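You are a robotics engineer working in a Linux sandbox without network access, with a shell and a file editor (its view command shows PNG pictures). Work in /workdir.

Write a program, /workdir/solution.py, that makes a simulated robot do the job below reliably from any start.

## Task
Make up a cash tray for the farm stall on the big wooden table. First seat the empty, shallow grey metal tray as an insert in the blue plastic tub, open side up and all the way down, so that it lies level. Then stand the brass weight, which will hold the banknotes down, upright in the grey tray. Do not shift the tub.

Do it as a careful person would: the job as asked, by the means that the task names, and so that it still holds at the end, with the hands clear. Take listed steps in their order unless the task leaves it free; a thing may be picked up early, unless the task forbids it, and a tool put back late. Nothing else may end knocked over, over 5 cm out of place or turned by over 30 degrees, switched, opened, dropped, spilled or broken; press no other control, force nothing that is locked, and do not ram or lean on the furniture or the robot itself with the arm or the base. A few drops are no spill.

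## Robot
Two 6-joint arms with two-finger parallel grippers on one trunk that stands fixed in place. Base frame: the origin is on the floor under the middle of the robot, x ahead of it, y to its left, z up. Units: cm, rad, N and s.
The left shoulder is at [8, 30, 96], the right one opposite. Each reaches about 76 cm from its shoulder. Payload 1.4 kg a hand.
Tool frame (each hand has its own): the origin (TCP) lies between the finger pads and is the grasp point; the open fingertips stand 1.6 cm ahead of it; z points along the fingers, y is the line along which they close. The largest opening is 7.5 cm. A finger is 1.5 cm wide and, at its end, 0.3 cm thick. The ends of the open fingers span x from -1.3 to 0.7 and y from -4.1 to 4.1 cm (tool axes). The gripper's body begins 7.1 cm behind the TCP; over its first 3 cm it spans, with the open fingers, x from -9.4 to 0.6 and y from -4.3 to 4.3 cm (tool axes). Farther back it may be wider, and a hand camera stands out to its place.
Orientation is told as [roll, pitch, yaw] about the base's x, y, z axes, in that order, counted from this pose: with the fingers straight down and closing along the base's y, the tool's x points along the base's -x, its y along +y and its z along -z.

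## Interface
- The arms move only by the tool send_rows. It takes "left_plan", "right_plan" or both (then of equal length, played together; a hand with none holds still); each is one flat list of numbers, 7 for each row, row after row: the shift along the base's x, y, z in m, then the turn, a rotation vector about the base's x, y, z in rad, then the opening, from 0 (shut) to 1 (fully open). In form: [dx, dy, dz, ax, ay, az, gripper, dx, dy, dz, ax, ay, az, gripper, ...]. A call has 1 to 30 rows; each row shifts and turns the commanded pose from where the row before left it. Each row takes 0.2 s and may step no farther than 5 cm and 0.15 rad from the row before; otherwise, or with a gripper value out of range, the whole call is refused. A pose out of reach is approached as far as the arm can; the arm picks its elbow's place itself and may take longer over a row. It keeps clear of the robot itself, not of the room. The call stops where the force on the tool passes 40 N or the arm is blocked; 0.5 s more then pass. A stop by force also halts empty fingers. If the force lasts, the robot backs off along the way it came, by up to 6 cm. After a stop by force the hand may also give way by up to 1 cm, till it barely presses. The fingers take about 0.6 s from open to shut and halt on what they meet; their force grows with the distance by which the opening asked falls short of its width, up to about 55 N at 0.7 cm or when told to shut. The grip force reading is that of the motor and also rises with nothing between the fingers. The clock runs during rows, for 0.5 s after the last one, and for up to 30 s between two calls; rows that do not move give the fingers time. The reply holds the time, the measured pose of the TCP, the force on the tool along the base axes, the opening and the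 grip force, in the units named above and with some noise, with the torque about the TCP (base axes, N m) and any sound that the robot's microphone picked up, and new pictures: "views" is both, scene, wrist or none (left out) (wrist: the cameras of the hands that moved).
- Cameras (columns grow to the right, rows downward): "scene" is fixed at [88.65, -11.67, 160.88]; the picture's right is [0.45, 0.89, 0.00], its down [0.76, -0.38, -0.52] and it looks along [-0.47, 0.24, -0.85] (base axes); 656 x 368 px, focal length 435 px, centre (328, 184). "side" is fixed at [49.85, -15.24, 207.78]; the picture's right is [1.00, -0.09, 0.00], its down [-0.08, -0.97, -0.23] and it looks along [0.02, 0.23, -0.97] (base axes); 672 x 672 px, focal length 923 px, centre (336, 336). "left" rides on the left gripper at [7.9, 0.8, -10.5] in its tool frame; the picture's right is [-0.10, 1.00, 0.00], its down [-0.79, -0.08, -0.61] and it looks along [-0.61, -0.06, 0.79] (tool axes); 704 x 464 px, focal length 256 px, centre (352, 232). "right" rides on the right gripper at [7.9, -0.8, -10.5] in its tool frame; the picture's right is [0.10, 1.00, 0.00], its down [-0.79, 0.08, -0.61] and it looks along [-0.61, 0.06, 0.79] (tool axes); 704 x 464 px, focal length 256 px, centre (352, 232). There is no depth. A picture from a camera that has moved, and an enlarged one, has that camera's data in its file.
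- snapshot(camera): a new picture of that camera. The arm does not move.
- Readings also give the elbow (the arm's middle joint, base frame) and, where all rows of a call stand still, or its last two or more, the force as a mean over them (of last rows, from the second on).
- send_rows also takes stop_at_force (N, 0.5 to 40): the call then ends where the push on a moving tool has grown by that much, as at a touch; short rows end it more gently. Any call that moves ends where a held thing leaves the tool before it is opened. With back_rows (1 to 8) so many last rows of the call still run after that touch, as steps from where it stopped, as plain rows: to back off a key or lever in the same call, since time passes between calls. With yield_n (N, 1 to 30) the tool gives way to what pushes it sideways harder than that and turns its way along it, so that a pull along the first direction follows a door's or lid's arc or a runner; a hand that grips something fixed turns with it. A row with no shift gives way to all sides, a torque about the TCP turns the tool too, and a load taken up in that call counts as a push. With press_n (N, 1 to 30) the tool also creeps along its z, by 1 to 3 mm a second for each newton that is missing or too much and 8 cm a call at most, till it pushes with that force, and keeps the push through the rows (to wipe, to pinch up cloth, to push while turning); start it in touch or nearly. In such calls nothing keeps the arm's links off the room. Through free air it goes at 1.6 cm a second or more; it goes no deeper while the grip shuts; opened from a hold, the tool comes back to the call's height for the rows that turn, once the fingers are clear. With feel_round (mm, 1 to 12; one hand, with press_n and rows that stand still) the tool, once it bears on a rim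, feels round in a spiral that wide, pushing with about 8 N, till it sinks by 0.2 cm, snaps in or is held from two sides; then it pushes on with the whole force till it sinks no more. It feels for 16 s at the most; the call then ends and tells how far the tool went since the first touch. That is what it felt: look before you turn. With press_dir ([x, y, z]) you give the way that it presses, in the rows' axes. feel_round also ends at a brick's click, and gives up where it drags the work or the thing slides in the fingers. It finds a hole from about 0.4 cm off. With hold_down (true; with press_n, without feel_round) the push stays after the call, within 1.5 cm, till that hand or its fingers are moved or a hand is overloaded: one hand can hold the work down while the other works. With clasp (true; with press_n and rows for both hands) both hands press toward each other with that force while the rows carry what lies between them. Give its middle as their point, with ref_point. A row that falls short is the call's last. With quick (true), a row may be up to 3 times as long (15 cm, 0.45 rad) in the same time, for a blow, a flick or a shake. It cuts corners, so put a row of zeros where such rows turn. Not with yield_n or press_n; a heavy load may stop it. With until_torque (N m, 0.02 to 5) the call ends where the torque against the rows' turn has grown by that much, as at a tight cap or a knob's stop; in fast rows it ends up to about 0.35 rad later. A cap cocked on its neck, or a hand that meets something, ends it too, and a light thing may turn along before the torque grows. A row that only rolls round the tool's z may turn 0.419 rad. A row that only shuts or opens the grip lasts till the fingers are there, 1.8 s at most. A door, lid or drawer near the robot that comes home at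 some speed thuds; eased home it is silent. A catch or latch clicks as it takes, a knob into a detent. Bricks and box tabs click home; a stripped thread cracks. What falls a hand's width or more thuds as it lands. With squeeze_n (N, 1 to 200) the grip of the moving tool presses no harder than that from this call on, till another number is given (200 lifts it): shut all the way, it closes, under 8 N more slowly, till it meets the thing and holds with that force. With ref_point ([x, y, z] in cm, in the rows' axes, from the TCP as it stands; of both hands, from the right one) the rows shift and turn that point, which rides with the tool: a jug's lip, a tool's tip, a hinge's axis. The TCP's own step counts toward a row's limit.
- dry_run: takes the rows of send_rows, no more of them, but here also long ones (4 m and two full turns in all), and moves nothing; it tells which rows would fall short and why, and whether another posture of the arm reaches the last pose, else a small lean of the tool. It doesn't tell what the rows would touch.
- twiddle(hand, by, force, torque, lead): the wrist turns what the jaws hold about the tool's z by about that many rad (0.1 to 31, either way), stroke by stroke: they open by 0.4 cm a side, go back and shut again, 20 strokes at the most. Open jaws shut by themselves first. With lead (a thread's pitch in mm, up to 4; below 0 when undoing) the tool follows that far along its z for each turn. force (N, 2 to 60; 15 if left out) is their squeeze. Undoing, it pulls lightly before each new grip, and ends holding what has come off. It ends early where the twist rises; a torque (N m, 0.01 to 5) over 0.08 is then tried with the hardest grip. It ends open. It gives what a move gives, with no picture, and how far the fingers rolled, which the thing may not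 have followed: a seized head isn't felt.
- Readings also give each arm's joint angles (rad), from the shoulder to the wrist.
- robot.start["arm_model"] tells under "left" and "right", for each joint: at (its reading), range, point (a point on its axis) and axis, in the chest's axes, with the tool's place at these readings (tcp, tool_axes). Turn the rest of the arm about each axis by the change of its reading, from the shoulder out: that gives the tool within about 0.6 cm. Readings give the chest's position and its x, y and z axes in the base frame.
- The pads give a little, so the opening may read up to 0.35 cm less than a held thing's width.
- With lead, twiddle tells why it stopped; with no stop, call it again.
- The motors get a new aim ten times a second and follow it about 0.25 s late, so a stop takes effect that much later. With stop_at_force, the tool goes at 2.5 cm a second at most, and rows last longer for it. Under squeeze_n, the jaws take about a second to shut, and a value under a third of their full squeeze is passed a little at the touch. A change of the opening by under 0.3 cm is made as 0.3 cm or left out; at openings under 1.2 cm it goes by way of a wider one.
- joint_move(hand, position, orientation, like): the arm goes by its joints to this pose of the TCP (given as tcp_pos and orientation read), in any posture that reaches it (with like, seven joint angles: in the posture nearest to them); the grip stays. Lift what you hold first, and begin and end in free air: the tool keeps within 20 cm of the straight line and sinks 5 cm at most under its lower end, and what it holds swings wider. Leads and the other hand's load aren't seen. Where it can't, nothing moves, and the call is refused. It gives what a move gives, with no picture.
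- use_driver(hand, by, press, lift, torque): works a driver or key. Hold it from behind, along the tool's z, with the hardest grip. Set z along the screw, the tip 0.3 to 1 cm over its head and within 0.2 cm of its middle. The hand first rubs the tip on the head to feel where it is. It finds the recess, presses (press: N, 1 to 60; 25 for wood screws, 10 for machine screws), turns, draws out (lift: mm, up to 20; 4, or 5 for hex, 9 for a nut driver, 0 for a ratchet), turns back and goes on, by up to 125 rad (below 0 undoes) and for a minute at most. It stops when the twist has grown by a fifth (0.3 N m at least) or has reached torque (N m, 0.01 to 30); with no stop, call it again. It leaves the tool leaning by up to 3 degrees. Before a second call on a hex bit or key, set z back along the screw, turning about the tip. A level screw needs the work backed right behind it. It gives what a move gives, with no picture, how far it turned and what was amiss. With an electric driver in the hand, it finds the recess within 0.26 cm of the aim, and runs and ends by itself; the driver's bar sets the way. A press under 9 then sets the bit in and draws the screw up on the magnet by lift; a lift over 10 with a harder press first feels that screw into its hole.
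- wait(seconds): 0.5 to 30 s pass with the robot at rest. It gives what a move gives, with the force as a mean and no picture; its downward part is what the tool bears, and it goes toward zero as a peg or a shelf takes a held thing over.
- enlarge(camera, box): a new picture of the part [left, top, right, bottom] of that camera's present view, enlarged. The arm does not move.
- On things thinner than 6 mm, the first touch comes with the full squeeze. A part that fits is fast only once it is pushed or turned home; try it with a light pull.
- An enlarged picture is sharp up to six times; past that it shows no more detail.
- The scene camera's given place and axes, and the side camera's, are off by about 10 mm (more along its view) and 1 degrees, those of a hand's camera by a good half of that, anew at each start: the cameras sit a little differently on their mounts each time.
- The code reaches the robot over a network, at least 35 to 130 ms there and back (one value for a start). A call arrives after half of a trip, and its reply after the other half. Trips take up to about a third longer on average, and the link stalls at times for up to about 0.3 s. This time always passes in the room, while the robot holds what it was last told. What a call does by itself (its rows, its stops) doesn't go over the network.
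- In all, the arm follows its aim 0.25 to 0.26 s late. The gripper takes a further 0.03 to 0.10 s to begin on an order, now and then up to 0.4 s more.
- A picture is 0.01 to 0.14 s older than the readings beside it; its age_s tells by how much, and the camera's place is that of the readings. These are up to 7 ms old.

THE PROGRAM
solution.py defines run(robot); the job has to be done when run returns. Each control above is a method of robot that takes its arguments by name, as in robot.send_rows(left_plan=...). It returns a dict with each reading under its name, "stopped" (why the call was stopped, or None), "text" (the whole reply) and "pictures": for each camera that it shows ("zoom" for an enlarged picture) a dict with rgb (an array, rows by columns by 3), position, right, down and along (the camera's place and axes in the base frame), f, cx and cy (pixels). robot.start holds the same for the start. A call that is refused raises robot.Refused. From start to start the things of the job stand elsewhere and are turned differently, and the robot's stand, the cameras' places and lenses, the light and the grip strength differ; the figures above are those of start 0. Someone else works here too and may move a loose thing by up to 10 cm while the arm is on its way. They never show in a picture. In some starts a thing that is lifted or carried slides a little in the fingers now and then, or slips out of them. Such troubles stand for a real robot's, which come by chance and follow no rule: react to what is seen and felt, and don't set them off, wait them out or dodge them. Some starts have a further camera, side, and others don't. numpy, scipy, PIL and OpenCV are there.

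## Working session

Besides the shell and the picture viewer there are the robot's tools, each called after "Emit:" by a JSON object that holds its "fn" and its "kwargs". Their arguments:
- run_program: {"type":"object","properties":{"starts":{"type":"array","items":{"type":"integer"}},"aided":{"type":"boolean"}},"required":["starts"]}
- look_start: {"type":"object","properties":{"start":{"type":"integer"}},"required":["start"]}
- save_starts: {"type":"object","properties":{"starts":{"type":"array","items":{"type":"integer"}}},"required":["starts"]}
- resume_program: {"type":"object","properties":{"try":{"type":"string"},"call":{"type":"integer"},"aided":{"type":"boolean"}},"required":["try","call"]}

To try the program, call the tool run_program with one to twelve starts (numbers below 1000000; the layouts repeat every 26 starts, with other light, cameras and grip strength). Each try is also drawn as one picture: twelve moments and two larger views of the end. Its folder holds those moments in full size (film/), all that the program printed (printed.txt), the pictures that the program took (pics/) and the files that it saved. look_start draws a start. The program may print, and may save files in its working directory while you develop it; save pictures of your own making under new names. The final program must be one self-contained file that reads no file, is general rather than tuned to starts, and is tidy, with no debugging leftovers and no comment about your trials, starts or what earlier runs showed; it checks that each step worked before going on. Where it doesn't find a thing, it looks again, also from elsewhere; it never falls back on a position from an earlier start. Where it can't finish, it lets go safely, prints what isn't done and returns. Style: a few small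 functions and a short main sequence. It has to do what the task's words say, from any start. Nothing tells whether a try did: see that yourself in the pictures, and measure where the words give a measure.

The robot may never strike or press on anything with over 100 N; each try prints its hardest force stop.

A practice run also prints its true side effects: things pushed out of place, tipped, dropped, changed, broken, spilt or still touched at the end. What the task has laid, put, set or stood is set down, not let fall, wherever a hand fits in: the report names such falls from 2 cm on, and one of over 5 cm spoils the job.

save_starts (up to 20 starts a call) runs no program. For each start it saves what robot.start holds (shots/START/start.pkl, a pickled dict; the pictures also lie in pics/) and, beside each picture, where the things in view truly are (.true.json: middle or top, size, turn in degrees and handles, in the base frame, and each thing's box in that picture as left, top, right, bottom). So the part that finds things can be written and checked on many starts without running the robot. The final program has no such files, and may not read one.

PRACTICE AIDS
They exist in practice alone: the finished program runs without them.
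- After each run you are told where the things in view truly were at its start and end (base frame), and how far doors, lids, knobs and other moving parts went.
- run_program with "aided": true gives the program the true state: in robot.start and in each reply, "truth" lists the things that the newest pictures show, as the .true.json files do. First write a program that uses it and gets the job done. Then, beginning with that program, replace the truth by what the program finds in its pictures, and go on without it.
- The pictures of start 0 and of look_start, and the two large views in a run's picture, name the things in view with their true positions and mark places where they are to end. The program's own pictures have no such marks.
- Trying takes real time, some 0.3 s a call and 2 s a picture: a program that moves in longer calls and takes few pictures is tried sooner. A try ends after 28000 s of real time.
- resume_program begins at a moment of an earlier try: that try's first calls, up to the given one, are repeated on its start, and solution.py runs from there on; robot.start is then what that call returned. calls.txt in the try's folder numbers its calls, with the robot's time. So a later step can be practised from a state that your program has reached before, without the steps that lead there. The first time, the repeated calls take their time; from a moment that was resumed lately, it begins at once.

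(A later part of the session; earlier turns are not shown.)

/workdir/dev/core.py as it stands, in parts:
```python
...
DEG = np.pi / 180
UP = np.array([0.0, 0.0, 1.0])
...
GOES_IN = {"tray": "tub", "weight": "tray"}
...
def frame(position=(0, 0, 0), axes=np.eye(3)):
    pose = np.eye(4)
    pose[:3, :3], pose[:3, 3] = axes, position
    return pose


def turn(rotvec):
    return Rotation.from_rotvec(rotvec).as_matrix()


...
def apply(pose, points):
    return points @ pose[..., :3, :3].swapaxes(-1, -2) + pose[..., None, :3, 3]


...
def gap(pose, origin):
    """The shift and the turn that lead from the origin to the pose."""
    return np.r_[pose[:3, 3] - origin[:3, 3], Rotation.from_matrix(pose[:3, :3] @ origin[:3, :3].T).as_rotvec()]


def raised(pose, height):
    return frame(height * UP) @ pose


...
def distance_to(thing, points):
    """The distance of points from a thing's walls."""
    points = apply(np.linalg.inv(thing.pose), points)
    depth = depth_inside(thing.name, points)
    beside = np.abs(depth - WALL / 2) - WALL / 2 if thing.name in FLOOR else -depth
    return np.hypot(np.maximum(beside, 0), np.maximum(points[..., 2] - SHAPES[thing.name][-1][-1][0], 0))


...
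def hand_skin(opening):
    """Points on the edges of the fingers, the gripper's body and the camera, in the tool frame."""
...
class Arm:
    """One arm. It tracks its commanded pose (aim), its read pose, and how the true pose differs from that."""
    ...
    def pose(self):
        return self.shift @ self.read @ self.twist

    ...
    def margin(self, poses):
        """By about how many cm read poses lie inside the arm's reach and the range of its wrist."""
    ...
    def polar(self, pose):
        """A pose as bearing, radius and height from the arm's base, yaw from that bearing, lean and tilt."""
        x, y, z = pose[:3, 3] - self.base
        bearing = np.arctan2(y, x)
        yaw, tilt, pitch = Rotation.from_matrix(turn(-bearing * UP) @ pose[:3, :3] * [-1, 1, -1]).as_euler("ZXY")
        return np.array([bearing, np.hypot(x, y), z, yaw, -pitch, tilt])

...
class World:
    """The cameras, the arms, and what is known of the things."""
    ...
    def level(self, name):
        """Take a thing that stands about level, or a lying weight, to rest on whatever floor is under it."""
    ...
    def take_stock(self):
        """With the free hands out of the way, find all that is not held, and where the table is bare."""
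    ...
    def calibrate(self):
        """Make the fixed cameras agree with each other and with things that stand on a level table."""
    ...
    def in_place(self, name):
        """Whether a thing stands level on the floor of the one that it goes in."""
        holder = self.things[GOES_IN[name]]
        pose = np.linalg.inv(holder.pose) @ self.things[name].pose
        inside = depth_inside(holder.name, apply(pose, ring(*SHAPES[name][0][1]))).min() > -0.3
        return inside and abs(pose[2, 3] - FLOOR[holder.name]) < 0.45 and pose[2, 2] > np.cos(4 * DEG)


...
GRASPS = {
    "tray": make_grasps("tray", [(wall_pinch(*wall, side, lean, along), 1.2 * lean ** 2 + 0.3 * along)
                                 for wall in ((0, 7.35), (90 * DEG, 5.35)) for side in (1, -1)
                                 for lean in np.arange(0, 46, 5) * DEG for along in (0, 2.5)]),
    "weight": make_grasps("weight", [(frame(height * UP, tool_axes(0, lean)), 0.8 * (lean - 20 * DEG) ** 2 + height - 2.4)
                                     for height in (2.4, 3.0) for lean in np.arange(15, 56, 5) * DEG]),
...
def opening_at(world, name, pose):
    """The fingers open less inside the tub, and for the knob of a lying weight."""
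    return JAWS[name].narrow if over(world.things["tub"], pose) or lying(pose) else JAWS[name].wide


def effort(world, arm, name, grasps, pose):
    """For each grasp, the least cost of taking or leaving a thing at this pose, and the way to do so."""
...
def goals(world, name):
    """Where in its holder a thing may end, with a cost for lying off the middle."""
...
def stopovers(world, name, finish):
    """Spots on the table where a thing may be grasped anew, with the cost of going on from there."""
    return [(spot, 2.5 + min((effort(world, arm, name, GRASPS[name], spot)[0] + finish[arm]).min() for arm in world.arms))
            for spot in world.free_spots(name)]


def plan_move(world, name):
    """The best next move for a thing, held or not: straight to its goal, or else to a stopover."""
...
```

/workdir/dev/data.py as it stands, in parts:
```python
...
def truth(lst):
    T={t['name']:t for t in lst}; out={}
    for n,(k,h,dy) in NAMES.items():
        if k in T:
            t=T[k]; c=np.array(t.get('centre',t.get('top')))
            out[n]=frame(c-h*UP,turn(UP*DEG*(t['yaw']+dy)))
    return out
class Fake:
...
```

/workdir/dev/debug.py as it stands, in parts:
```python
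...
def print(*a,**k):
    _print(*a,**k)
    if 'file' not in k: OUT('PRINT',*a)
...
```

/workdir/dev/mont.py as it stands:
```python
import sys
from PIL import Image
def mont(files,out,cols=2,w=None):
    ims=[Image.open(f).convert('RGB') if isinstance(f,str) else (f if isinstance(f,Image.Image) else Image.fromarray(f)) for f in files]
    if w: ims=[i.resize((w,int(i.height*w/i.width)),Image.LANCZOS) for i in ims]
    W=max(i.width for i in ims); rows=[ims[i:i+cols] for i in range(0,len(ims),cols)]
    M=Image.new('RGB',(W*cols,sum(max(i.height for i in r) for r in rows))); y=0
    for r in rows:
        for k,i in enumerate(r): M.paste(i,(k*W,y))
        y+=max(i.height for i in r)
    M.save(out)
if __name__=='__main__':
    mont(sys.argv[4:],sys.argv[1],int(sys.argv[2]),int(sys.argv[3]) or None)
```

```bash
cd /workdir; cat dev/debug.py; cat dev/mk.sh dev/resume.py dev/sum.sh dev/data.py dev/tplan.py dev/tdet.py; ls runs/012_start36 runs/012_start36/film
```

```text
# ================================================================ practice wrapper
import pickle, time, copy, traceback
_F=open('out.txt','w')
def OUT(*a): print(*a,file=_F,flush=True)
_NAMES={'tray':('nut catch tray',1.0,90),'weight':('500 gram weight',2.95,0),'tub':('blue tray',0.4,0)}
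_LOG=[]; _LOOKS=[]; _TRUE={}; _CLOCK=[0]
def _pack(r):
    r=dict(r)
    if r.get('pictures'): r['pictures']={k:dict(p,rgb=cv2.imencode('.png',np.ascontiguousarray(p['rgb']))[1]) for k,p in r['pictures'].items()}
    return r
class _Rec:
    def __init__(s,robot): s.robot=robot; s.start=robot.start; s.Refused=robot.Refused; s.note(s.start)
    def note(s,r):
        for t in r.get('truth') or []: _TRUE[t['name']]=t
        if 'clock' in r: _CLOCK[0]=r['clock']
    def __getattr__(s,k):
        def f(**kw):
            r=getattr(s.robot,k)(**kw); _LOG.append((k,kw,_pack(r))); s.note(r)
            if r.get('stopped'): OUT('   STOPPED',r['stopped'])
            return r
        return f
def _v(x,n=2): return '['+' '.join(f'{v:.{n}f}' for v in x)+']'
def _g(a,b):
    g=gap(a,b); return _v(g[:3])+_v(g[3:]/DEG,1)
def _th(t):
    s=f'{t.name} {_v(t.pose[:3,3])} yaw {np.degrees(np.arctan2(t.pose[1,0],t.pose[0,0])):.1f} tilt {np.degrees(np.arccos(min(1,t.pose[2,2]))):.1f}'
    k,h,dy=_NAMES[t.name]
    if k in _TRUE:
        T=_TRUE[k]; c=np.array(T.get('centre',T.get('top')))
        s+=f" | err {_v(t.pose[:3,3]+h*t.pose[:3,2]-c)} yaw {(np.degrees(np.arctan2(t.pose[1,0],t.pose[0,0]))-T['yaw']-dy+90)%180-90:.1f} T tilt {T.get('tilt')}"
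    return s
def _state(w):
    return dict(things={n:dict(pose=t.pose,sigma=t.sigma,grasp=t.grasp) for n,t in w.things.items()},cams={n:c.pose for n,c in w.cameras.items()},
        arms=[{k:(v.name if k=='held' and v else v) for k,v in a.__dict__.items() if k!='robot'} for a in w.arms])
_last={}
_refine=refine
def refine(views,things,*a):
    s=_refine(views,things,*a); _last.update(views=views,things=things,support=s,poses={t:t.pose for t in things}); return s
def _overlay(name):
    ims=[]
    pics=[p for k,kw,r in _LOG[-8:] for p in (r.get('pictures') or {}).values()][-len(_last['views']):]
    for v,p in zip(_last['views'],pics):
        im=cv2.imdecode(p['rgb'],1).copy()
        if im.shape[:2]!=v.free.shape: continue
        im[v.free==0]=im[v.free==0]//3*2
        for t in _last['things']:
            keep=t.pose; t.pose=_last['poses'][t]; pts=outline(v,t,_last['things'])[0]
            if len(pts):
                for q in v.project(apply(t.pose,pts))[0]: cv2.circle(im,(int(q[0]*4),int(q[1]*4)),5,(255,0,255) if t.name!='tub' else (255,255,0),-1,cv2.LINE_AA,2)
            t.pose=keep
        ims.append(cv2.resize(im,(im.shape[1]*464//im.shape[0],464),interpolation=cv2.INTER_AREA))
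    if ims: cv2.imwrite(name,np.hstack(ims)[...,::-1],[cv2.IMWRITE_JPEG_QUALITY,88])
def _sure():
    return ' '.join(f"{t.name}:"+'/'.join(f"{sureness(_last['support'],t,[v])[0]:.2f}" for v in _last['views']) for t in _last['things'])
_look=World.look
def _look2(w,arm,name,*a,**k):
    n=len(_LOOKS); _LOOKS.append((len(_LOG),_state(w),arm.name,name,a,k)); before=arm.pose; t0=time.process_time()
    try: return _look(w,arm,name,*a,**k)
    finally:
        OUT(f' LOOK {n} call {len(_LOG)} t={_CLOCK[0]} cpu {time.process_time()-t0:.1f} {arm.name} {_sure()} hand+{_g(arm.pose,before)} w={arm.width}')
        for t in _last['things']:
            if t.name==name or t.name==GOES_IN[name]: OUT('     ',_th(t))
        if arm.held: OUT('      grasp',_g(np.linalg.inv(arm.held.grasp),_last.get('take',np.eye(4))))
        _overlay(f'look{n:02d}.jpg')
World.look=_look2
_survey=World.survey
def _survey2(w,arm,y):
    r=_survey(w,arm,y); OUT(f' SURVEY {arm.name} {y} mount {_g(arm.mount,arm.given_mount)} hand {_g(arm.pose,arm.read)} {_sure()}'); _overlay(f'survey_{arm.name}_{len(_LOG)}.jpg'); return r
World.survey=_survey2
_find=World.find
def _find2(w,name,v):
    _find(w,name,v); OUT('FIND call',len(_LOG),_th(w.things[name]))
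World.find=_find2
_exa=World.examine
def _exa2(w,name):
    t0=time.process_time(); _exa(w,name); t=w.things[name]; OUT('EXAMINE call',len(_LOG),_th(t),'axis',_v(t.pose[:3,2]),f'cpu {time.process_time()-t0:.1f}')
World.examine=_exa2
_psu=plan_standing_up
def plan_standing_up(w):
    p=_psu(w); T=w.things['weight'].pose@p.take; a=p.arm
    OUT(f"PLAN standup {a.name} r={a.polar(T)[1]:.1f} yaw,lean,tilt={_v(a.polar(T)[3:]/DEG,0)} m={a.margin(a.as_read(T)):.1f}"); return p
_cal=World.calibrate
def _cal2(w):
    _cal(w); OUT('CAL',_sure())
    for t in w.things.values(): OUT('     ',_th(t))
World.calibrate=_cal2
_move=Arm.move
def _move2(a,pose,*x,**k):
    n=len(_LOG); _move(a,pose,*x,**k)
    OUT(f'   move {a.name} z={pose[2,3]:.1f} calls {len(_LOG)-n} err {_g(a.pose,pose)} lead {_g(a.aim,a.read)} m {a.margin(a.aim):.1f}')
Arm.move=_move2
_grip=Arm.grip
def _grip2(a,o,*x):
    p=a.pose; _grip(a,o,*x); OUT(f'   grip {o} -> {a.width} drift {_g(a.pose,p)} at z={a.pose[2,3]:.2f}')
Arm.grip=_grip2
_plan=plan_move
def plan_move(w,name):
    t0=time.process_time(); p=_plan(w,name); _last['take']=p.take if not w.busy else _last.get('take')
    a=p.arm; d=lambda T:f"r={a.polar(T)[1]:.1f} yaw,lean,tilt={_v(a.polar(T)[3:]/DEG,0)} m={a.margin(a.as_read(T)):.1f}"
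    rest=w.things[GOES_IN[name]].pose@p.rest
    OUT(f'PLAN {name} call {len(_LOG)} {a.name} tcp {_v(p.take[:3,3],1)} {d(w.things[name].pose@p.take)} -> rest {_v(p.rest[:3,3],1)} tip {np.degrees(np.arccos(min(1,p.rest[2,2]))):.0f} cpu {time.process_time()-t0:.1f}'+(' '+d(rest@p.take) if w.busy else ''))
    return p
_print=print
def print(*a,**k):
    _print(*a,**k)
    if 'file' not in k: OUT('PRINT',*a)
_run=run
def run(robot):
    try: _run(_Rec(robot))
    except Exception: OUT(traceback.format_exc()); raise
    finally:
        OUT('END clock',_CLOCK[0],'calls',len(_LOG)); pickle.dump((_pack(robot.start),_LOG,_LOOKS),open('log.pkl','wb'))
cd /workdir; cat dev/core.py dev/debug.py > solution.py; python3 -m py_compile solution.py

def _unpack(r):
    r=dict(r)
    if r.get('pictures'): r['pictures']={k:dict(p,rgb=cv2.imdecode(p['rgb'],1)) for k,p in r['pictures'].items()}
    return r
def _run(robot):
    st,log,looks=pickle.load(open('/workdir/runs/011_start36/log.pkl','rb'))
    robot.start=_unpack(st); w=World(robot); S=looks[18][1]
    w.cameras={n:Belief(p,FIRM) for n,p in S['cams'].items()}
    r=robot.wait(seconds=0.5)
    for A,d in zip(w.arms,S['arms']):
        A.__dict__.update({k:d[k] for k in('shift','twist','seen_at','mount','given_mount')}); A.note(r); A.aim=A.read; A.opening=A.width
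    w.take_stock(); w.examine('weight')
    bring(w,'weight')
    for a in w.arms: a.park()
for d in "$@"; do echo "== $d"; grep -E "PLAN|PRINT|grip|Trace|Error|END" $d/out.txt | cut -c1-150; done
import sys,pickle,glob,json,time; sys.path.insert(0,'dev')
import core
from core import *
from mont import mont
NAMES={'tray':('nut catch tray',1.0,90),'weight':('500 gram weight',2.95,0),'tub':('blue tray',0.4,0)}
def truth(lst):
    T={t['name']:t for t in lst}; out={}
    for n,(k,h,dy) in NAMES.items():
        if k in T:
            t=T[k]; c=np.array(t.get('centre',t.get('top')))
            out[n]=frame(c-h*UP,turn(UP*DEG*(t['yaw']+dy)))
    return out
class Fake:
    def __init__(s,n):
        s.start=pickle.load(open(f'shots/{n}/start.pkl','rb'))
        s.truth=truth(sum([json.load(open(f))['things'] for f in glob.glob(f'shots/{n}/pics/*.true.json')],[]))
    def snapshot(s,camera): return {'pictures':{camera:s.start['pictures'][camera]}}
    def enlarge(s,camera,box):
        p=dict(s.start['pictures'][camera]); l,t,r,b=box; k=2
        p['rgb']=cv2.resize(p['rgb'][t:b,l:r],None,fx=k,fy=k,interpolation=cv2.INTER_CUBIC); p['f']*=k; p['cx']=(p['cx']-l)*k; p['cy']=(p['cy']-t)*k
        return {'pictures':{'zoom':p}}
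SHOTS=sorted(int(x.split('/')[1]) for x in glob.glob('shots/*'))
def yawerr(A,B): return (np.degrees(np.arctan2(A[1,0],A[0,0])-np.arctan2(B[1,0],B[0,0]))+90)%180-90
from data import *
import kin
def desc(w,name,plan):
    t=w.things[name]; tool=t.pose@plan.take; p=plan.arm.polar(tool)
    return f"{plan.arm.name} r={p[1]:.1f} yaw={np.degrees(p[3]):.0f} lean={np.degrees(p[4]):.0f} tilt={np.degrees(p[5]):.0f} m={plan.arm.margin(tool):.1f}"
def sim(w,name):
    out=[]
    for hop in range(3):
        t0=time.time()
        try: plan=plan_move(w,name)
        except Trouble as e: out.append('FAIL'); break
        t=w.things[name]; arm=plan.arm; d=desc(w,name,plan)
        t.grasp=np.linalg.inv(plan.take); arm.held=t; t1=time.time()
        try: p2=plan_move(w,name)
        except Trouble as e: out.append('FAIL2'); arm.held=None; break
        arm.held=None
        t.pose=w.things[GOES_IN[name]].pose@p2.rest; d2=desc(w,name,plan)
        tool=t.pose@plan.take
        room=min(distance_to(o,apply(tool,hand_skin(opening_at(w,name,t.pose)))).min() for o in w.things.values() if o is not t)
        t.pose=frame(t.pose[:3,3],turn(np.arctan2(t.pose[1,0],t.pose[0,0])*UP)); w.set_down(name)
        out.append(f"{d} -> {d2} room={room:.1f} at {t.pose[:2,3].round()} tcp {plan.take[:3,3].round(1)} ({t1-t0:.1f}s,{time.time()-t1:.1f}s)")
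        if w.in_place(name): break
    return out
if __name__=='__main__':
  for s in range(13):
    r=Fake(s); w=World(r)
    for n in SHAPES: w.find(n)
    w.calibrate()
    print(s,{n:(gap(t.pose,r.truth[n])[:2].round(1).tolist()) for n,t in w.things.items()})
    for name in('tray','weight'):
        for l in sim(w,name): print('   ',name,l)
from data import *
st={n:[] for n in SHAPES}; fl={n:[] for n in SHAPES}
for s in SHOTS:
    r=Fake(s); w=World(r); views=w.fixed_views()
    for cam,v in zip(w.cameras,views):
        for n in SHAPES:
            ok=[]
            for pose,lk in guesses(v,n):
                t=Belief(pose,[1,1,0.7,DEG,DEG,5*DEG],n); su=sureness(refine([v],[t],4),t,[v])
                e=np.linalg.norm(gap(t.pose,r.truth[n])[:2])
                if e<5.5 and (n=='weight' or abs(yawerr(t.pose,r.truth[n]))<6): ok.append((lk,su,e,s))
                else: fl[n].append((round(float(lk),2),round(float(su),2),s,cam,t.pose[:2,3].round().tolist()))
            if not ok: print('miss',s,cam,n)
            else: st[n].append(max(ok,key=lambda o:o[0]+o[1]))
for n in SHAPES:
    print(n,np.percentile(st[n],[0,5,50,100],axis=0).round(2).T.tolist()[:3]); print('  false',sorted(fl[n],key=lambda x:-x[0]-x[1])[:5]); print('  weakest',np.round(sorted(st[n],key=lambda x:x[0]+x[1])[:5],2).tolist())
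runs/012_start36:
calls.txt
film
film.png
log.pkl
look00.jpg
look01.jpg
look02.jpg
look03.jpg
look04.jpg
look05.jpg
look06.jpg
look07.jpg
look08.jpg
look09.jpg
look10.jpg
look11.jpg
look12.jpg
look13.jpg
out.txt
pics
printed.txt
solution.py

runs/012_start36/film:
00_0s.png
01_26s.png
02_47s.png
03_70s.png
04_94s.png
05_112s.png
06_148s.png
07_178s.png
08_210s.png
09_257s.png
10_298s.png
11_367s.png
```

View /workdir/runs/012_start36/film.png

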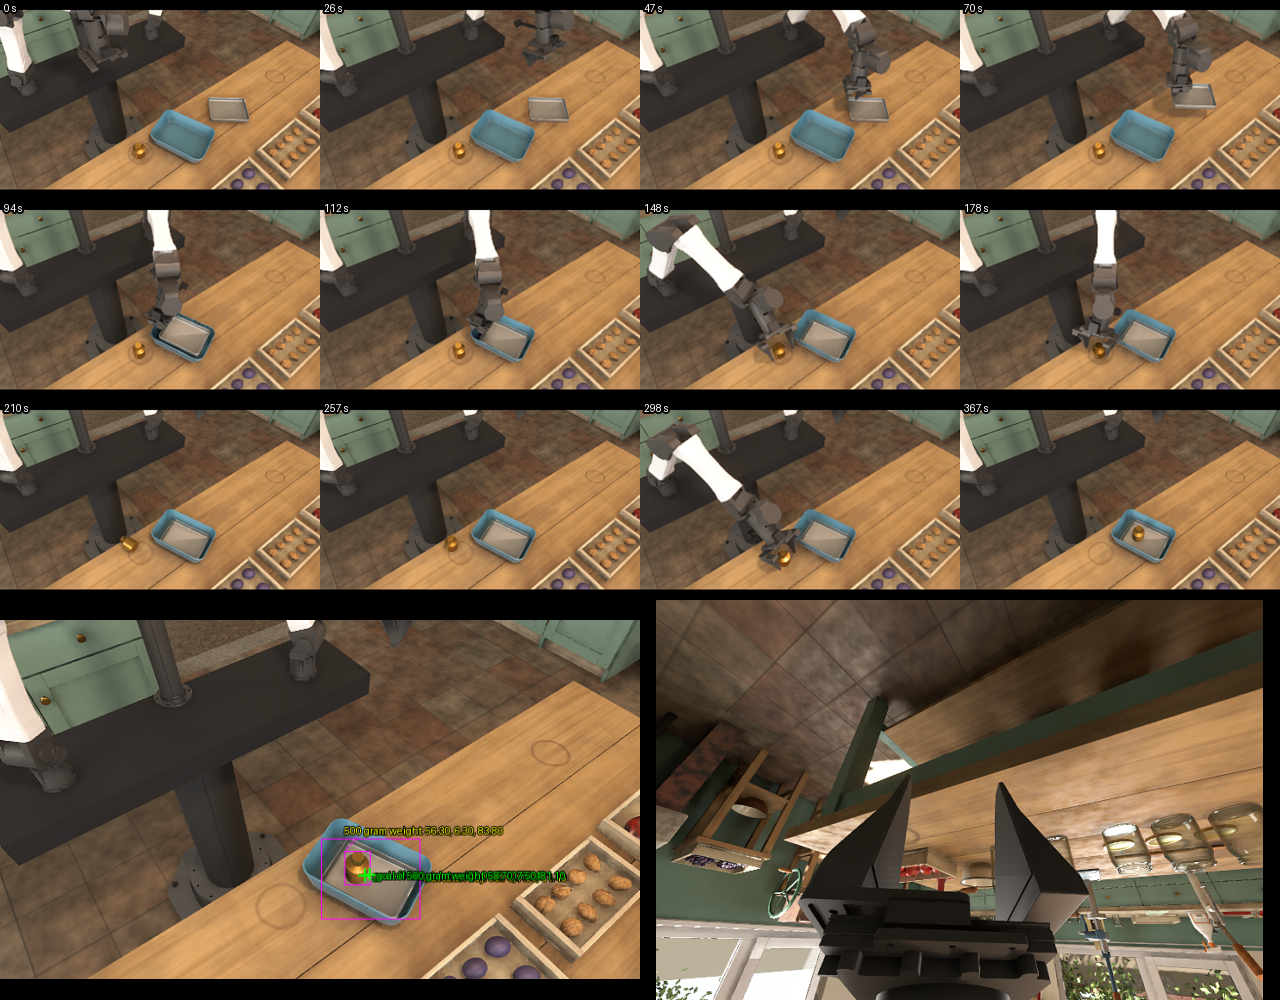

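```bash
cd /workdir; cat > dev/tplan.py <<'EOF'
from data import *
def desc(w,name,plan):
    t=w.things[name]; tool=t.pose@plan.take; p=plan.arm.polar(tool)
    return f"{plan.arm.name} r={p[1]:.1f} yaw={np.degrees(p[3]):.0f} lean={np.degrees(p[4]):.0f} m={plan.arm.margin(tool):.1f}"
def room(w,name,tool):
    t=w.things[name]
    return min(distance_to(o,apply(tool,hand_skin(opening_at(w,name,t.pose)))).min() for o in w.things.values() if o is not t)
def sim(w,name):
    out=[]
    for hop in range(4):
        t0=time.time()
        try: plan=plan_move(w,name)
        except Trouble as e: out.append('FAIL'); break
        t=w.things[name]; arm=plan.arm; d=desc(w,name,plan); r0=room(w,name,t.pose@plan.take)
        t.grasp=np.linalg.inv(plan.take); arm.held=t; t1=time.time()
        try: p2=plan_move(w,name)
        except Trouble as e: out.append('FAIL2'); arm.held=None; break
        arm.held=None
        t.pose=w.things[GOES_IN[name]].pose@p2.rest; d2=desc(w,name,plan)
        r1=room(w,name,t.pose@plan.take)
        t.pose=frame(t.pose[:3,3],turn(np.arctan2(t.pose[1,0],t.pose[0,0])*UP)); w.level(name)
        out.append(f"{d} room={r0:.1f} -> {d2} room={r1:.1f} at {t.pose[:2,3].round()} tcp {plan.take[:3,3].round(1)} ({t1-t0:.1f}s,{time.time()-t1:.1f}s)")
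        if w.in_place(name): break
    else: out.append('FAIL3')
    return out
core.Arm.park=lambda s:None
def world(s):
    r=Fake(s); w=World(r); w.take_stock(); w.calibrate(); return r,w
if __name__=='__main__':
  for s in range(13):
    r,w=world(s)
    print(s,{n:(gap(t.pose,r.truth[n])[:2].round(1).tolist()) for n,t in w.things.items()})
    for name in('tray','weight'):
        for l in sim(w,name): print('   ',name,l)
EOF
cd /workdir; ls shots; OMP_NUM_THREADS=1 timeout 560 python3 dev/tplan.py
```

```text
0
1
10
11
12
2
26
27
28
29
3
30
31
32
33
34
35
36
37
38
4
5
52
53
54
55
56
6
63
64
7
8
9
0 {'tub': [0.7, -0.1], 'tray': [0.8, -0.2], 'weight': [0.8, 0.3]}
    tray left r=46.5 yaw=-82 lean=35 m=6.5 room=8.8 -> left r=56.4 yaw=-14 lean=35 m=6.2 room=0.5 at [63. 14.] tcp [-7.4  0.   2.2] (0.0s,0.0s)
    weight right r=64.0 yaw=-6 lean=50 m=4.9 room=7.4 -> right r=56.8 yaw=-4 lean=50 m=12.0 room=4.1 at [56. -3.] tcp [0.  0.  2.4] (0.8s,0.4s)
    weight left r=59.9 yaw=21 lean=45 m=6.1 room=2.4 -> left r=58.6 yaw=-15 lean=45 m=7.8 room=2.0 at [63. 14.] tcp [0.  0.  2.4] (0.1s,0.1s)
1 {'tub': [-0.9, 1.2], 'tray': [-0.7, 1.0], 'weight': [-1.0, 1.4]}
    tray left r=52.6 yaw=-12 lean=25 m=6.0 room=11.4 -> left r=52.5 yaw=-10 lean=25 m=6.0 room=0.7 at [56. 10.] tcp [-7.4  0.   2.2] (0.0s,0.0s)
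    weight left r=57.7 yaw=-4 lean=40 m=7.3 room=3.4 -> left r=54.2 yaw=-11 lean=40 m=10.4 room=2.5 at [56. 10.] tcp [0.  0.  2.4] (0.2s,0.1s)
2 {'tub': [-0.5, -0.5], 'tray': [-0.5, -0.8], 'weight': [-0.4, -0.4]}
    tray left r=54.0 yaw=73 lean=40 m=3.5 room=4.8 -> left r=47.5 yaw=-15 lean=40 m=16.4 room=20.9 at [52. 27.] tcp [7.4 0.  2.1] (0.0s,3.1s)
    tray left r=47.5 yaw=-15 lean=40 m=17.0 room=20.1 -> left r=55.6 yaw=56 lean=40 m=3.5 room=0.3 at [59. -1.] tcp [7.4 0.  2.1] (0.0s,0.0s)
    weight right r=42.6 yaw=69 lean=45 m=13.5 room=9.0 -> right r=60.7 yaw=-5 lean=45 m=6.1 room=2.0 at [59. -1.] tcp [0.  0.  2.4] (0.1s,0.1s)
3 {'tub': [-0.1, 0.3], 'tray': [0.0, 0.2], 'weight': [-0.1, 0.4]}
    tray left r=51.9 yaw=-38 lean=25 m=5.5 room=8.5 -> left r=51.3 yaw=11 lean=25 m=7.3 room=8.8 at [56. 36.] tcp [-7.4  0.   2.2] (2.2s,1.2s)
    tray left r=50.5 yaw=-5 lean=35 m=12.4 room=23.3 -> left r=53.0 yaw=58 lean=35 m=4.7 room=0.5 at [59.  4.] tcp [7.4 0.  2.2] (0.0s,0.0s)
    weight right r=49.8 yaw=-16 lean=45 m=16.5 room=13.0 -> right r=62.9 yaw=-3 lean=45 m=4.1 room=2.0 at [59.  4.] tcp [0.  0.  2.4] (0.1s,0.1s)
4 {'tub': [-0.8, -0.2], 'tray': [-0.7, -0.7], 'weight': [-1.0, -0.2]}
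    tray left r=54.3 yaw=37 lean=35 m=6.5 room=15.9 -> left r=57.2 yaw=29 lean=35 m=4.4 room=0.5 at [64. 12.] tcp [7.4 0.  2.2] (0.0s,0.0s)
    weight right r=52.1 yaw=16 lean=40 m=12.3 room=18.8 -> right r=59.1 yaw=12 lean=40 m=5.7 room=3.8 at [60. -6.] tcp [0.  0.  2.4] (0.6s,0.3s)
    weight left r=64.9 yaw=10 lean=50 m=3.8 room=1.6 -> left r=61.1 yaw=29 lean=50 m=5.7 room=1.4 at [64. 12.] tcp [0.  0.  2.4] (0.1s,0.0s)
5 {'tub': [-0.7, 0.5], 'tray': [-0.4, 0.4], 'weight': [-0.7, 0.9]}
    tray left r=52.0 yaw=-0 lean=25 m=6.7 room=23.5 -> left r=52.2 yaw=6 lean=25 m=6.4 room=0.7 at [54.  6.] tcp [7.4 0.  2.2] (0.0s,0.0s)
    weight right r=44.7 yaw=-2 lean=40 m=20.0 room=10.6 -> right r=59.4 yaw=-8 lean=40 m=5.4 room=1.0 at [54.  6.] tcp [0.  0.  2.4] (0.2s,0.1s)
6 {'tub': [-0.6, 0.0], 'tray': [-0.7, -0.2], 'weight': [-0.4, -0.1]}
    tray left r=52.9 yaw=21 lean=35 m=9.3 room=13.1 -> left r=56.4 yaw=16 lean=35 m=6.1 room=0.5 at [61.  9.] tcp [7.4 0.  2.2] (0.0s,0.0s)
    weight left r=61.6 yaw=0 lean=45 m=5.5 room=10.0 -> left r=58.9 yaw=17 lean=45 m=7.4 room=2.0 at [61.  9.] tcp [0.  0.  2.4] (0.1s,0.1s)
7 {'tub': [-0.6, 0.0], 'tray': [-0.2, -0.0], 'weight': [-0.5, 0.3]}
    tray left r=44.1 yaw=-7 lean=35 m=18.6 room=19.3 -> left r=54.5 yaw=55 lean=35 m=3.7 room=0.5 at [59. -0.] tcp [7.4 0.  2.2] (0.0s,0.0s)
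    weight right r=50.8 yaw=-35 lean=45 m=13.4 room=2.9 -> right r=60.3 yaw=-7 lean=45 m=6.5 room=2.0 at [59. -0.] tcp [0.  0.  2.4] (0.2s,0.1s)
8 {'tub': [0.8, -0.0], 'tray': [0.9, -0.1], 'weight': [0.8, 0.2]}
    tray left r=45.9 yaw=-31 lean=30 m=13.5 room=3.7 -> left r=50.0 yaw=-74 lean=30 m=4.2 room=0.6 at [60. 10.] tcp [-7.4  0.   2.2] (0.0s,0.0s)
    weight left r=61.9 yaw=-2 lean=45 m=5.1 room=9.9 -> left r=57.1 yaw=14 lean=45 m=9.3 room=1.5 at [60. 10.] tcp [0.  0.  2.4] (0.1s,0.1s)
9 {'tub': [-1.4, -0.4], 'tray': [-1.3, -0.5], 'weight': [-1.4, -0.0]}
    tray left r=48.6 yaw=-12 lean=25 m=9.8 room=5.6 -> left r=49.5 yaw=-61 lean=25 m=5.6 room=0.7 at [55.  2.] tcp [-7.4  0.   2.2] (0.0s,0.0s)
    weight right r=49.7 yaw=29 lean=40 m=13.6 room=13.6 -> right r=58.3 yaw=22 lean=40 m=5.6 room=1.4 at [55.  2.] tcp [0.  0.  2.4] (0.2s,0.1s)
10 {'tub': [-0.6, -0.1], 'tray': [-0.6, -0.3], 'weight': [-0.5, -0.1]}
    tray left r=47.7 yaw=-31 lean=25 m=9.9 room=6.2 -> left r=52.1 yaw=-36 lean=25 m=5.2 room=0.7 at [58.  7.] tcp [-7.4  0.   2.2] (0.0s,0.0s)
    weight right r=51.2 yaw=35 lean=45 m=13.0 room=3.1 -> right r=62.3 yaw=-12 lean=45 m=4.4 room=1.5 at [57.  6.] tcp [0.  0.  2.4] (0.2s,0.1s)
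11 {'tub': [0.7, 0.3], 'tray': [0.8, 0.1], 'weight': [0.9, 0.1]}
    tray left r=53.1 yaw=35 lean=35 m=7.9 room=18.2 -> left r=57.0 yaw=4 lean=35 m=6.0 room=14.6 at [60.  9.] tcp [7.4 0.  2.2] (1.9s,1.1s)
    tray right r=59.7 yaw=-43 lean=35 m=3.4 room=0.8 -> right r=59.7 yaw=-43 lean=35 m=3.4 room=0.8 at [60.  9.] tcp [-7.3  2.5  2.2] (1.8s,1.1s)
    tray right r=59.7 yaw=-43 lean=35 m=3.4 room=0.8 -> right r=59.7 yaw=-43 lean=35 m=3.4 room=0.8 at [60.  9.] tcp [-7.3  2.5  2.2] (1.8s,1.1s)
    tray right r=59.7 yaw=-43 lean=35 m=3.4 room=0.8 -> right r=59.7 yaw=-43 lean=35 m=3.4 room=0.8 at [60.  9.] tcp [-7.3  2.5  2.2] (1.8s,1.2s)
    tray FAIL3
    weight right r=53.3 yaw=32 lean=50 m=13.0 room=10.1 -> right r=64.7 yaw=-4 lean=50 m=4.1 room=0.8 at [59.  8.] tcp [0.  0.  2.4] (0.2s,0.1s)
12 {'tub': [0.1, 1.5], 'tray': [-0.2, 1.3], 'weight': [0.4, 0.9]}
    tray left r=51.6 yaw=-43 lean=30 m=6.8 room=15.7 -> left r=53.0 yaw=30 lean=30 m=6.7 room=2.4 at [52.  9.] tcp [0.  5.4 2.2] (4.4s,2.2s)
    tray right r=54.9 yaw=45 lean=35 m=4.9 room=2.4 -> right r=49.9 yaw=54 lean=35 m=8.2 room=0.5 at [ 59. -11.] tcp [7.4 0.  2.2] (0.0s,0.0s)
    weight right r=48.5 yaw=23 lean=35 m=13.4 room=6.9 -> right r=56.1 yaw=29 lean=35 m=5.4 room=1.8 at [ 59. -11.] tcp [0.  0.  2.4] (0.1s,0.1s)
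```

```bash
cd /workdir; cat > dev/t.py <<'EOF'
from tplan import *
r,w=world(11)
print({n:(t.pose[:2,3].round(1).tolist(),round(np.degrees(np.arctan2(t.pose[1,0],t.pose[0,0])))) for n,t in w.things.items()})
name='tray'; G=GRASPS[name]
ends=goals(w,name)
for arm in w.arms:
    fin=np.min([effort(w,arm,name,G,e)[0]+c for e,c in ends],axis=0)
    for i in np.argsort(fin)[:6]:
        if fin[i]<np.inf:
            e=min(ends,key=lambda e:effort(w,arm,name,G,e[0])[0][i])[0]; way=effort(w,arm,name,G,e)[1][i]; T=e@way@G.tools[i]
            print(arm.name,i,round(fin[i],1),G.tools[i][:3,3].round(1),(arm.polar(T)[3:]/DEG).round(),arm.margin(T).round(1),arm.margin(raised(T,7.6)).round(1),'room',min(distance_to(o,apply(T,hand_skin(0.9))).min() for o in w.things.values() if o.name!='tray').round(2))
EOF
OMP_NUM_THREADS=1 python3 dev/t.py; grep -E "PLAN" runs/011_start37/out.txt runs/010_start11/out.txt
```

```text
{'tub': ([59.5, -12.4], 92), 'tray': ([61.8, 15.5], 116), 'weight': ([58.7, -37.6], 0)}
right 32 1.0 [7.4 0.  2.2] [-10.  30.   0.] 5.8 3.6 room 0.6
right 34 1.3 [7.4 0.  2.2] [-10.  35.   0.] 7.9 5.8 room 0.51
right 31 1.4 [ 7.3 -2.5  2.2] [-10.  25.   0.] 6.1 3.8 room 0.71
right 30 1.8 [7.4 0.  2.2] [-10.  25.   0.] 3.7 1.5 room 0.73
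right 33 1.9 [ 7.3 -2.5  2.2] [-10.  30.   0.] 8.2 5.9 room 0.5
right 29 2.2 [ 7.3 -2.5  2.2] [-10.  20.   0.] 4.0 1.7 room 0.78
runs/011_start37/out.txt:PLAN tray call 22 left tcp [7.3 0.0 2.2] r=52.5 yaw,lean,tilt=[34 30 0] m=7.0 -> rest [21.3 0.2 0.0] tip 0 cpu 2.2
runs/011_start37/out.txt:PLAN tray call 54 left tcp [7.4 -0.0 2.4] r=52.7 yaw,lean,tilt=[33 31 -0] m=5.9 -> rest [21.4 0.1 0.0] tip 0 cpu 1.2 r=55.0 yaw,lean,tilt=[3 31 0] m=7.5
runs/011_start37/out.txt:PLAN tray call 87 right tcp [-7.3 0.0 2.1] r=59.9 yaw,lean,tilt=[-43 45 0] m=4.1 -> rest [0.7 0.0 0.4] tip 0 cpu 0.0
runs/011_start37/out.txt:PLAN tray call 101 left tcp [7.3 0.0 2.1] r=60.8 yaw,lean,tilt=[4 40 0] m=5.8 -> rest [21.5 0.2 0.0] tip 0 cpu 2.2
runs/011_start37/out.txt:PLAN tray call 132 left tcp [7.5 0.2 2.3] r=60.7 yaw,lean,tilt=[5 40 1] m=3.8 -> rest [21.3 0.2 0.0] tip 0 cpu 1.3 r=54.9 yaw,lean,tilt=[4 41 0] m=11.6
runs/011_start37/out.txt:PLAN tray call 162 right tcp [-7.3 0.0 2.1] r=59.9 yaw,lean,tilt=[-42 45 0] m=4.2 -> rest [0.7 -0.0 0.4] tip 0 cpu 0.0
runs/011_start37/out.txt:PLAN tray call 197 right tcp [-7.3 0.0 2.1] r=60.0 yaw,lean,tilt=[-40 45 0] m=4.4 -> rest [0.7 -0.0 0.4] tip 0 cpu 0.0
runs/011_start37/out.txt:PLAN tray call 232 right tcp [-7.2 0.2 2.2] r=60.0 yaw,lean,tilt=[-40 46 -0] m=2.5 -> rest [0.7 0.0 0.4] tip 0 cpu 0.0 r=53.9 yaw,lean,tilt=[-11 46 -0] m=13.3
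runs/011_start37/out.txt:PLAN weight call 264 right tcp [0.0 0.0 2.4] r=52.1 yaw,lean,tilt=[-4 35 -0] m=10.4 -> rest [0.0 0.0 0.3] tip 0 cpu 0.1
runs/011_start37/out.txt:PLAN weight call 302 right tcp [0.0 0.0 2.4] r=53.3 yaw,lean,tilt=[-4 35 0] m=9.1 -> rest [0.0 0.0 0.3] tip 0 cpu 0.1
runs/011_start37/out.txt:PLAN weight call 337 right tcp [-0.1 -0.0 2.4] r=53.1 yaw,lean,tilt=[-4 35 -0] m=6.7 -> rest [0.0 0.0 0.3] tip 0 cpu 0.1 r=55.8 yaw,lean,tilt=[-12 35 -0] m=6.5
runs/010_start11/out.txt:PLAN tray call 29 left tcp [7.3 0.0 2.2] r=52.5 yaw,lean,tilt=[35 35 0] m=8.9 -> rest [21.2 -1.6 0.0] tip 0 cpu 1.6
runs/010_start11/out.txt:PLAN tray call 40 left tcp [7.3 0.0 2.2] r=53.0 yaw,lean,tilt=[43 30 0] m=6.0 -> rest [21.4 0.2 0.0] tip 0 cpu 2.1
runs/010_start11/out.txt:PLAN tray call 75 left tcp [7.5 0.1 2.2] r=52.9 yaw,lean,tilt=[43 30 0] m=4.6 -> rest [21.3 0.4 0.0] tip 0 cpu 1.2 r=54.9 yaw,lean,tilt=[5 30 0] m=7.3
runs/010_start11/out.txt:PLAN tray call 108 right tcp [-7.3 0.0 2.1] r=59.9 yaw,lean,tilt=[-42 45 0] m=4.4 -> rest [0.7 0.0 0.4] tip 0 cpu 0.0
runs/010_start11/out.txt:PLAN tray call 146 right tcp [-7.2 -0.1 1.6] r=59.9 yaw,lean,tilt=[-43 45 2] m=3.3 -> rest [0.7 -0.0 0.4] tip 0 cpu 0.0 r=54.7 yaw,lean,tilt=[-11 45 2] m=12.9
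runs/010_start11/out.txt:PLAN weight call 180 right tcp [0.0 0.0 2.4] r=52.8 yaw,lean,tilt=[-4 35 -0] m=10.3 -> rest [0.0 0.0 0.3] tip 0 cpu 0.1
runs/010_start11/out.txt:PLAN weight call 217 right tcp [-0.2 0.0 2.4] r=52.4 yaw,lean,tilt=[-5 35 -0] m=7.9 -> rest [0.0 -0.0 0.4] tip 0 cpu 0.1 r=56.2 yaw,lean,tilt=[-11 35 -0] m=6.6
```

```bash
cd /workdir; cat > dev/t.py <<'EOF'
from tplan import *
r,w=world(11)
name='tray'; G=GRASPS[name]; t=w.things[name]
ends=goals(w,name)
fin={arm:np.min([effort(w,arm,name,G,e)[0]+c for e,c in ends],axis=0) for arm in w.arms}
S=sorted(stopovers(w,name,fin),key=lambda s:s[1])
for s,c in S[:8]: print(s[:2,3],round(np.degrees(np.arctan2(s[1,0],s[0,0]))),round(c,1))
print(len(S))
arm=w.arms[1]
s=S[0][0]
e,way=effort(w,arm,name,G,s)
for i in np.argsort(e+fin[arm])[:6]:
    T=s@way[i]@G.tools[i]
    print(i,e[i].round(1),fin[arm][i].round(1),G.tools[i][:3,3].round(1),(arm.polar(T)[3:]/DEG).round(),arm.margin(T).round(1),arm.margin(raised(T,8)).round(1))
for i in range(30,40):
    for e_,c in ends:
        T=e_@G.ways[i]@G.tools[i]
        m=np.minimum(arm.margin(T),arm.margin(raised(T,7.6)))
        print(i,[(round(float(mm),1),round(float(min(distance_to(o,apply(TT,hand_skin(0.9))).min() for o in w.things.values() if o.name!='tray')),2)) for TT,mm in zip(T,m) if mm>0])
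EOF
OMP_NUM_THREADS=1 python3 dev/t.py
```

```text
[60.  9.] 80 13.0
[60. 15.] 0 inf
[60. 18.] 0 inf
[60. 21.] 0 inf
[60. 24.] 0 inf
[60. 27.] 0 inf
[60. 30.] 0 inf
[60. 33.] 0 inf
227
35 6.9 3.6 [ 7.3 -2.5  2.2] [-43.  35.  10.] 3.4 1.4
36 9.7 2.8 [7.4 0.  2.1] [-41.  40.  10.] 3.1 1.2
0 inf inf [7.4 0.  2.1] [-50.  -0.   0.] -22.1 -23.6
1 inf inf [7.3 2.5 2.1] [-51.  -0.   0.] -20.4 -22.0
4 inf inf [7.4 0.  2.2] [-50.  10.   0.] -19.4 -21.0
5 inf inf [7.3 2.5 2.2] [-51.  10.   0.] -17.8 -19.5
30 [(1.8, 0.0), (2.1, 0.0), (2.4, 0.0)]
30 [(1.5, 0.73), (1.9, 0.36), (2.2, 0.01)]
31 [(4.1, 0.0), (4.4, 0.0), (4.7, 0.0)]
31 [(3.8, 0.71), (4.2, 0.35), (4.5, 0.01)]
32 [(3.9, 0.0), (4.2, 0.0), (4.5, 0.0)]
32 [(3.6, 0.6), (4.0, 0.26), (4.3, 0.0)]
33 [(6.2, 0.0), (6.5, 0.0), (6.8, 0.0)]
33 [(5.9, 0.5), (6.3, 0.17), (6.7, 0.0)]
34 [(6.0, 0.0), (6.3, 0.0), (6.6, 0.0)]
34 [(5.8, 0.51), (6.1, 0.14), (6.5, 0.0)]
35 [(8.3, 0.0), (8.6, 0.0), (8.9, 0.0)]
35 [(8.0, 0.31), (8.4, 0.03), (8.8, 0.0)]
36 [(8.1, 0.0), (8.4, 0.0), (8.7, 0.0)]
36 [(7.9, 0.33), (8.2, 0.02), (8.5, 0.0)]
37 [(10.4, 0.0), (10.7, 0.0), (11.0, 0.0)]
37 [(10.1, 0.07), (10.5, 0.0), (10.9, 0.0)]
38 [(10.2, 0.0), (10.5, 0.0), (10.8, 0.0)]
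38 [(9.9, 0.12), (10.3, 0.0), (10.6, 0.0)]
39 [(12.5, 0.0), (12.8, 0.0), (13.1, 0.0)]
39 [(12.2, 0.0), (12.6, 0.0), (12.9, 0.0)]
```

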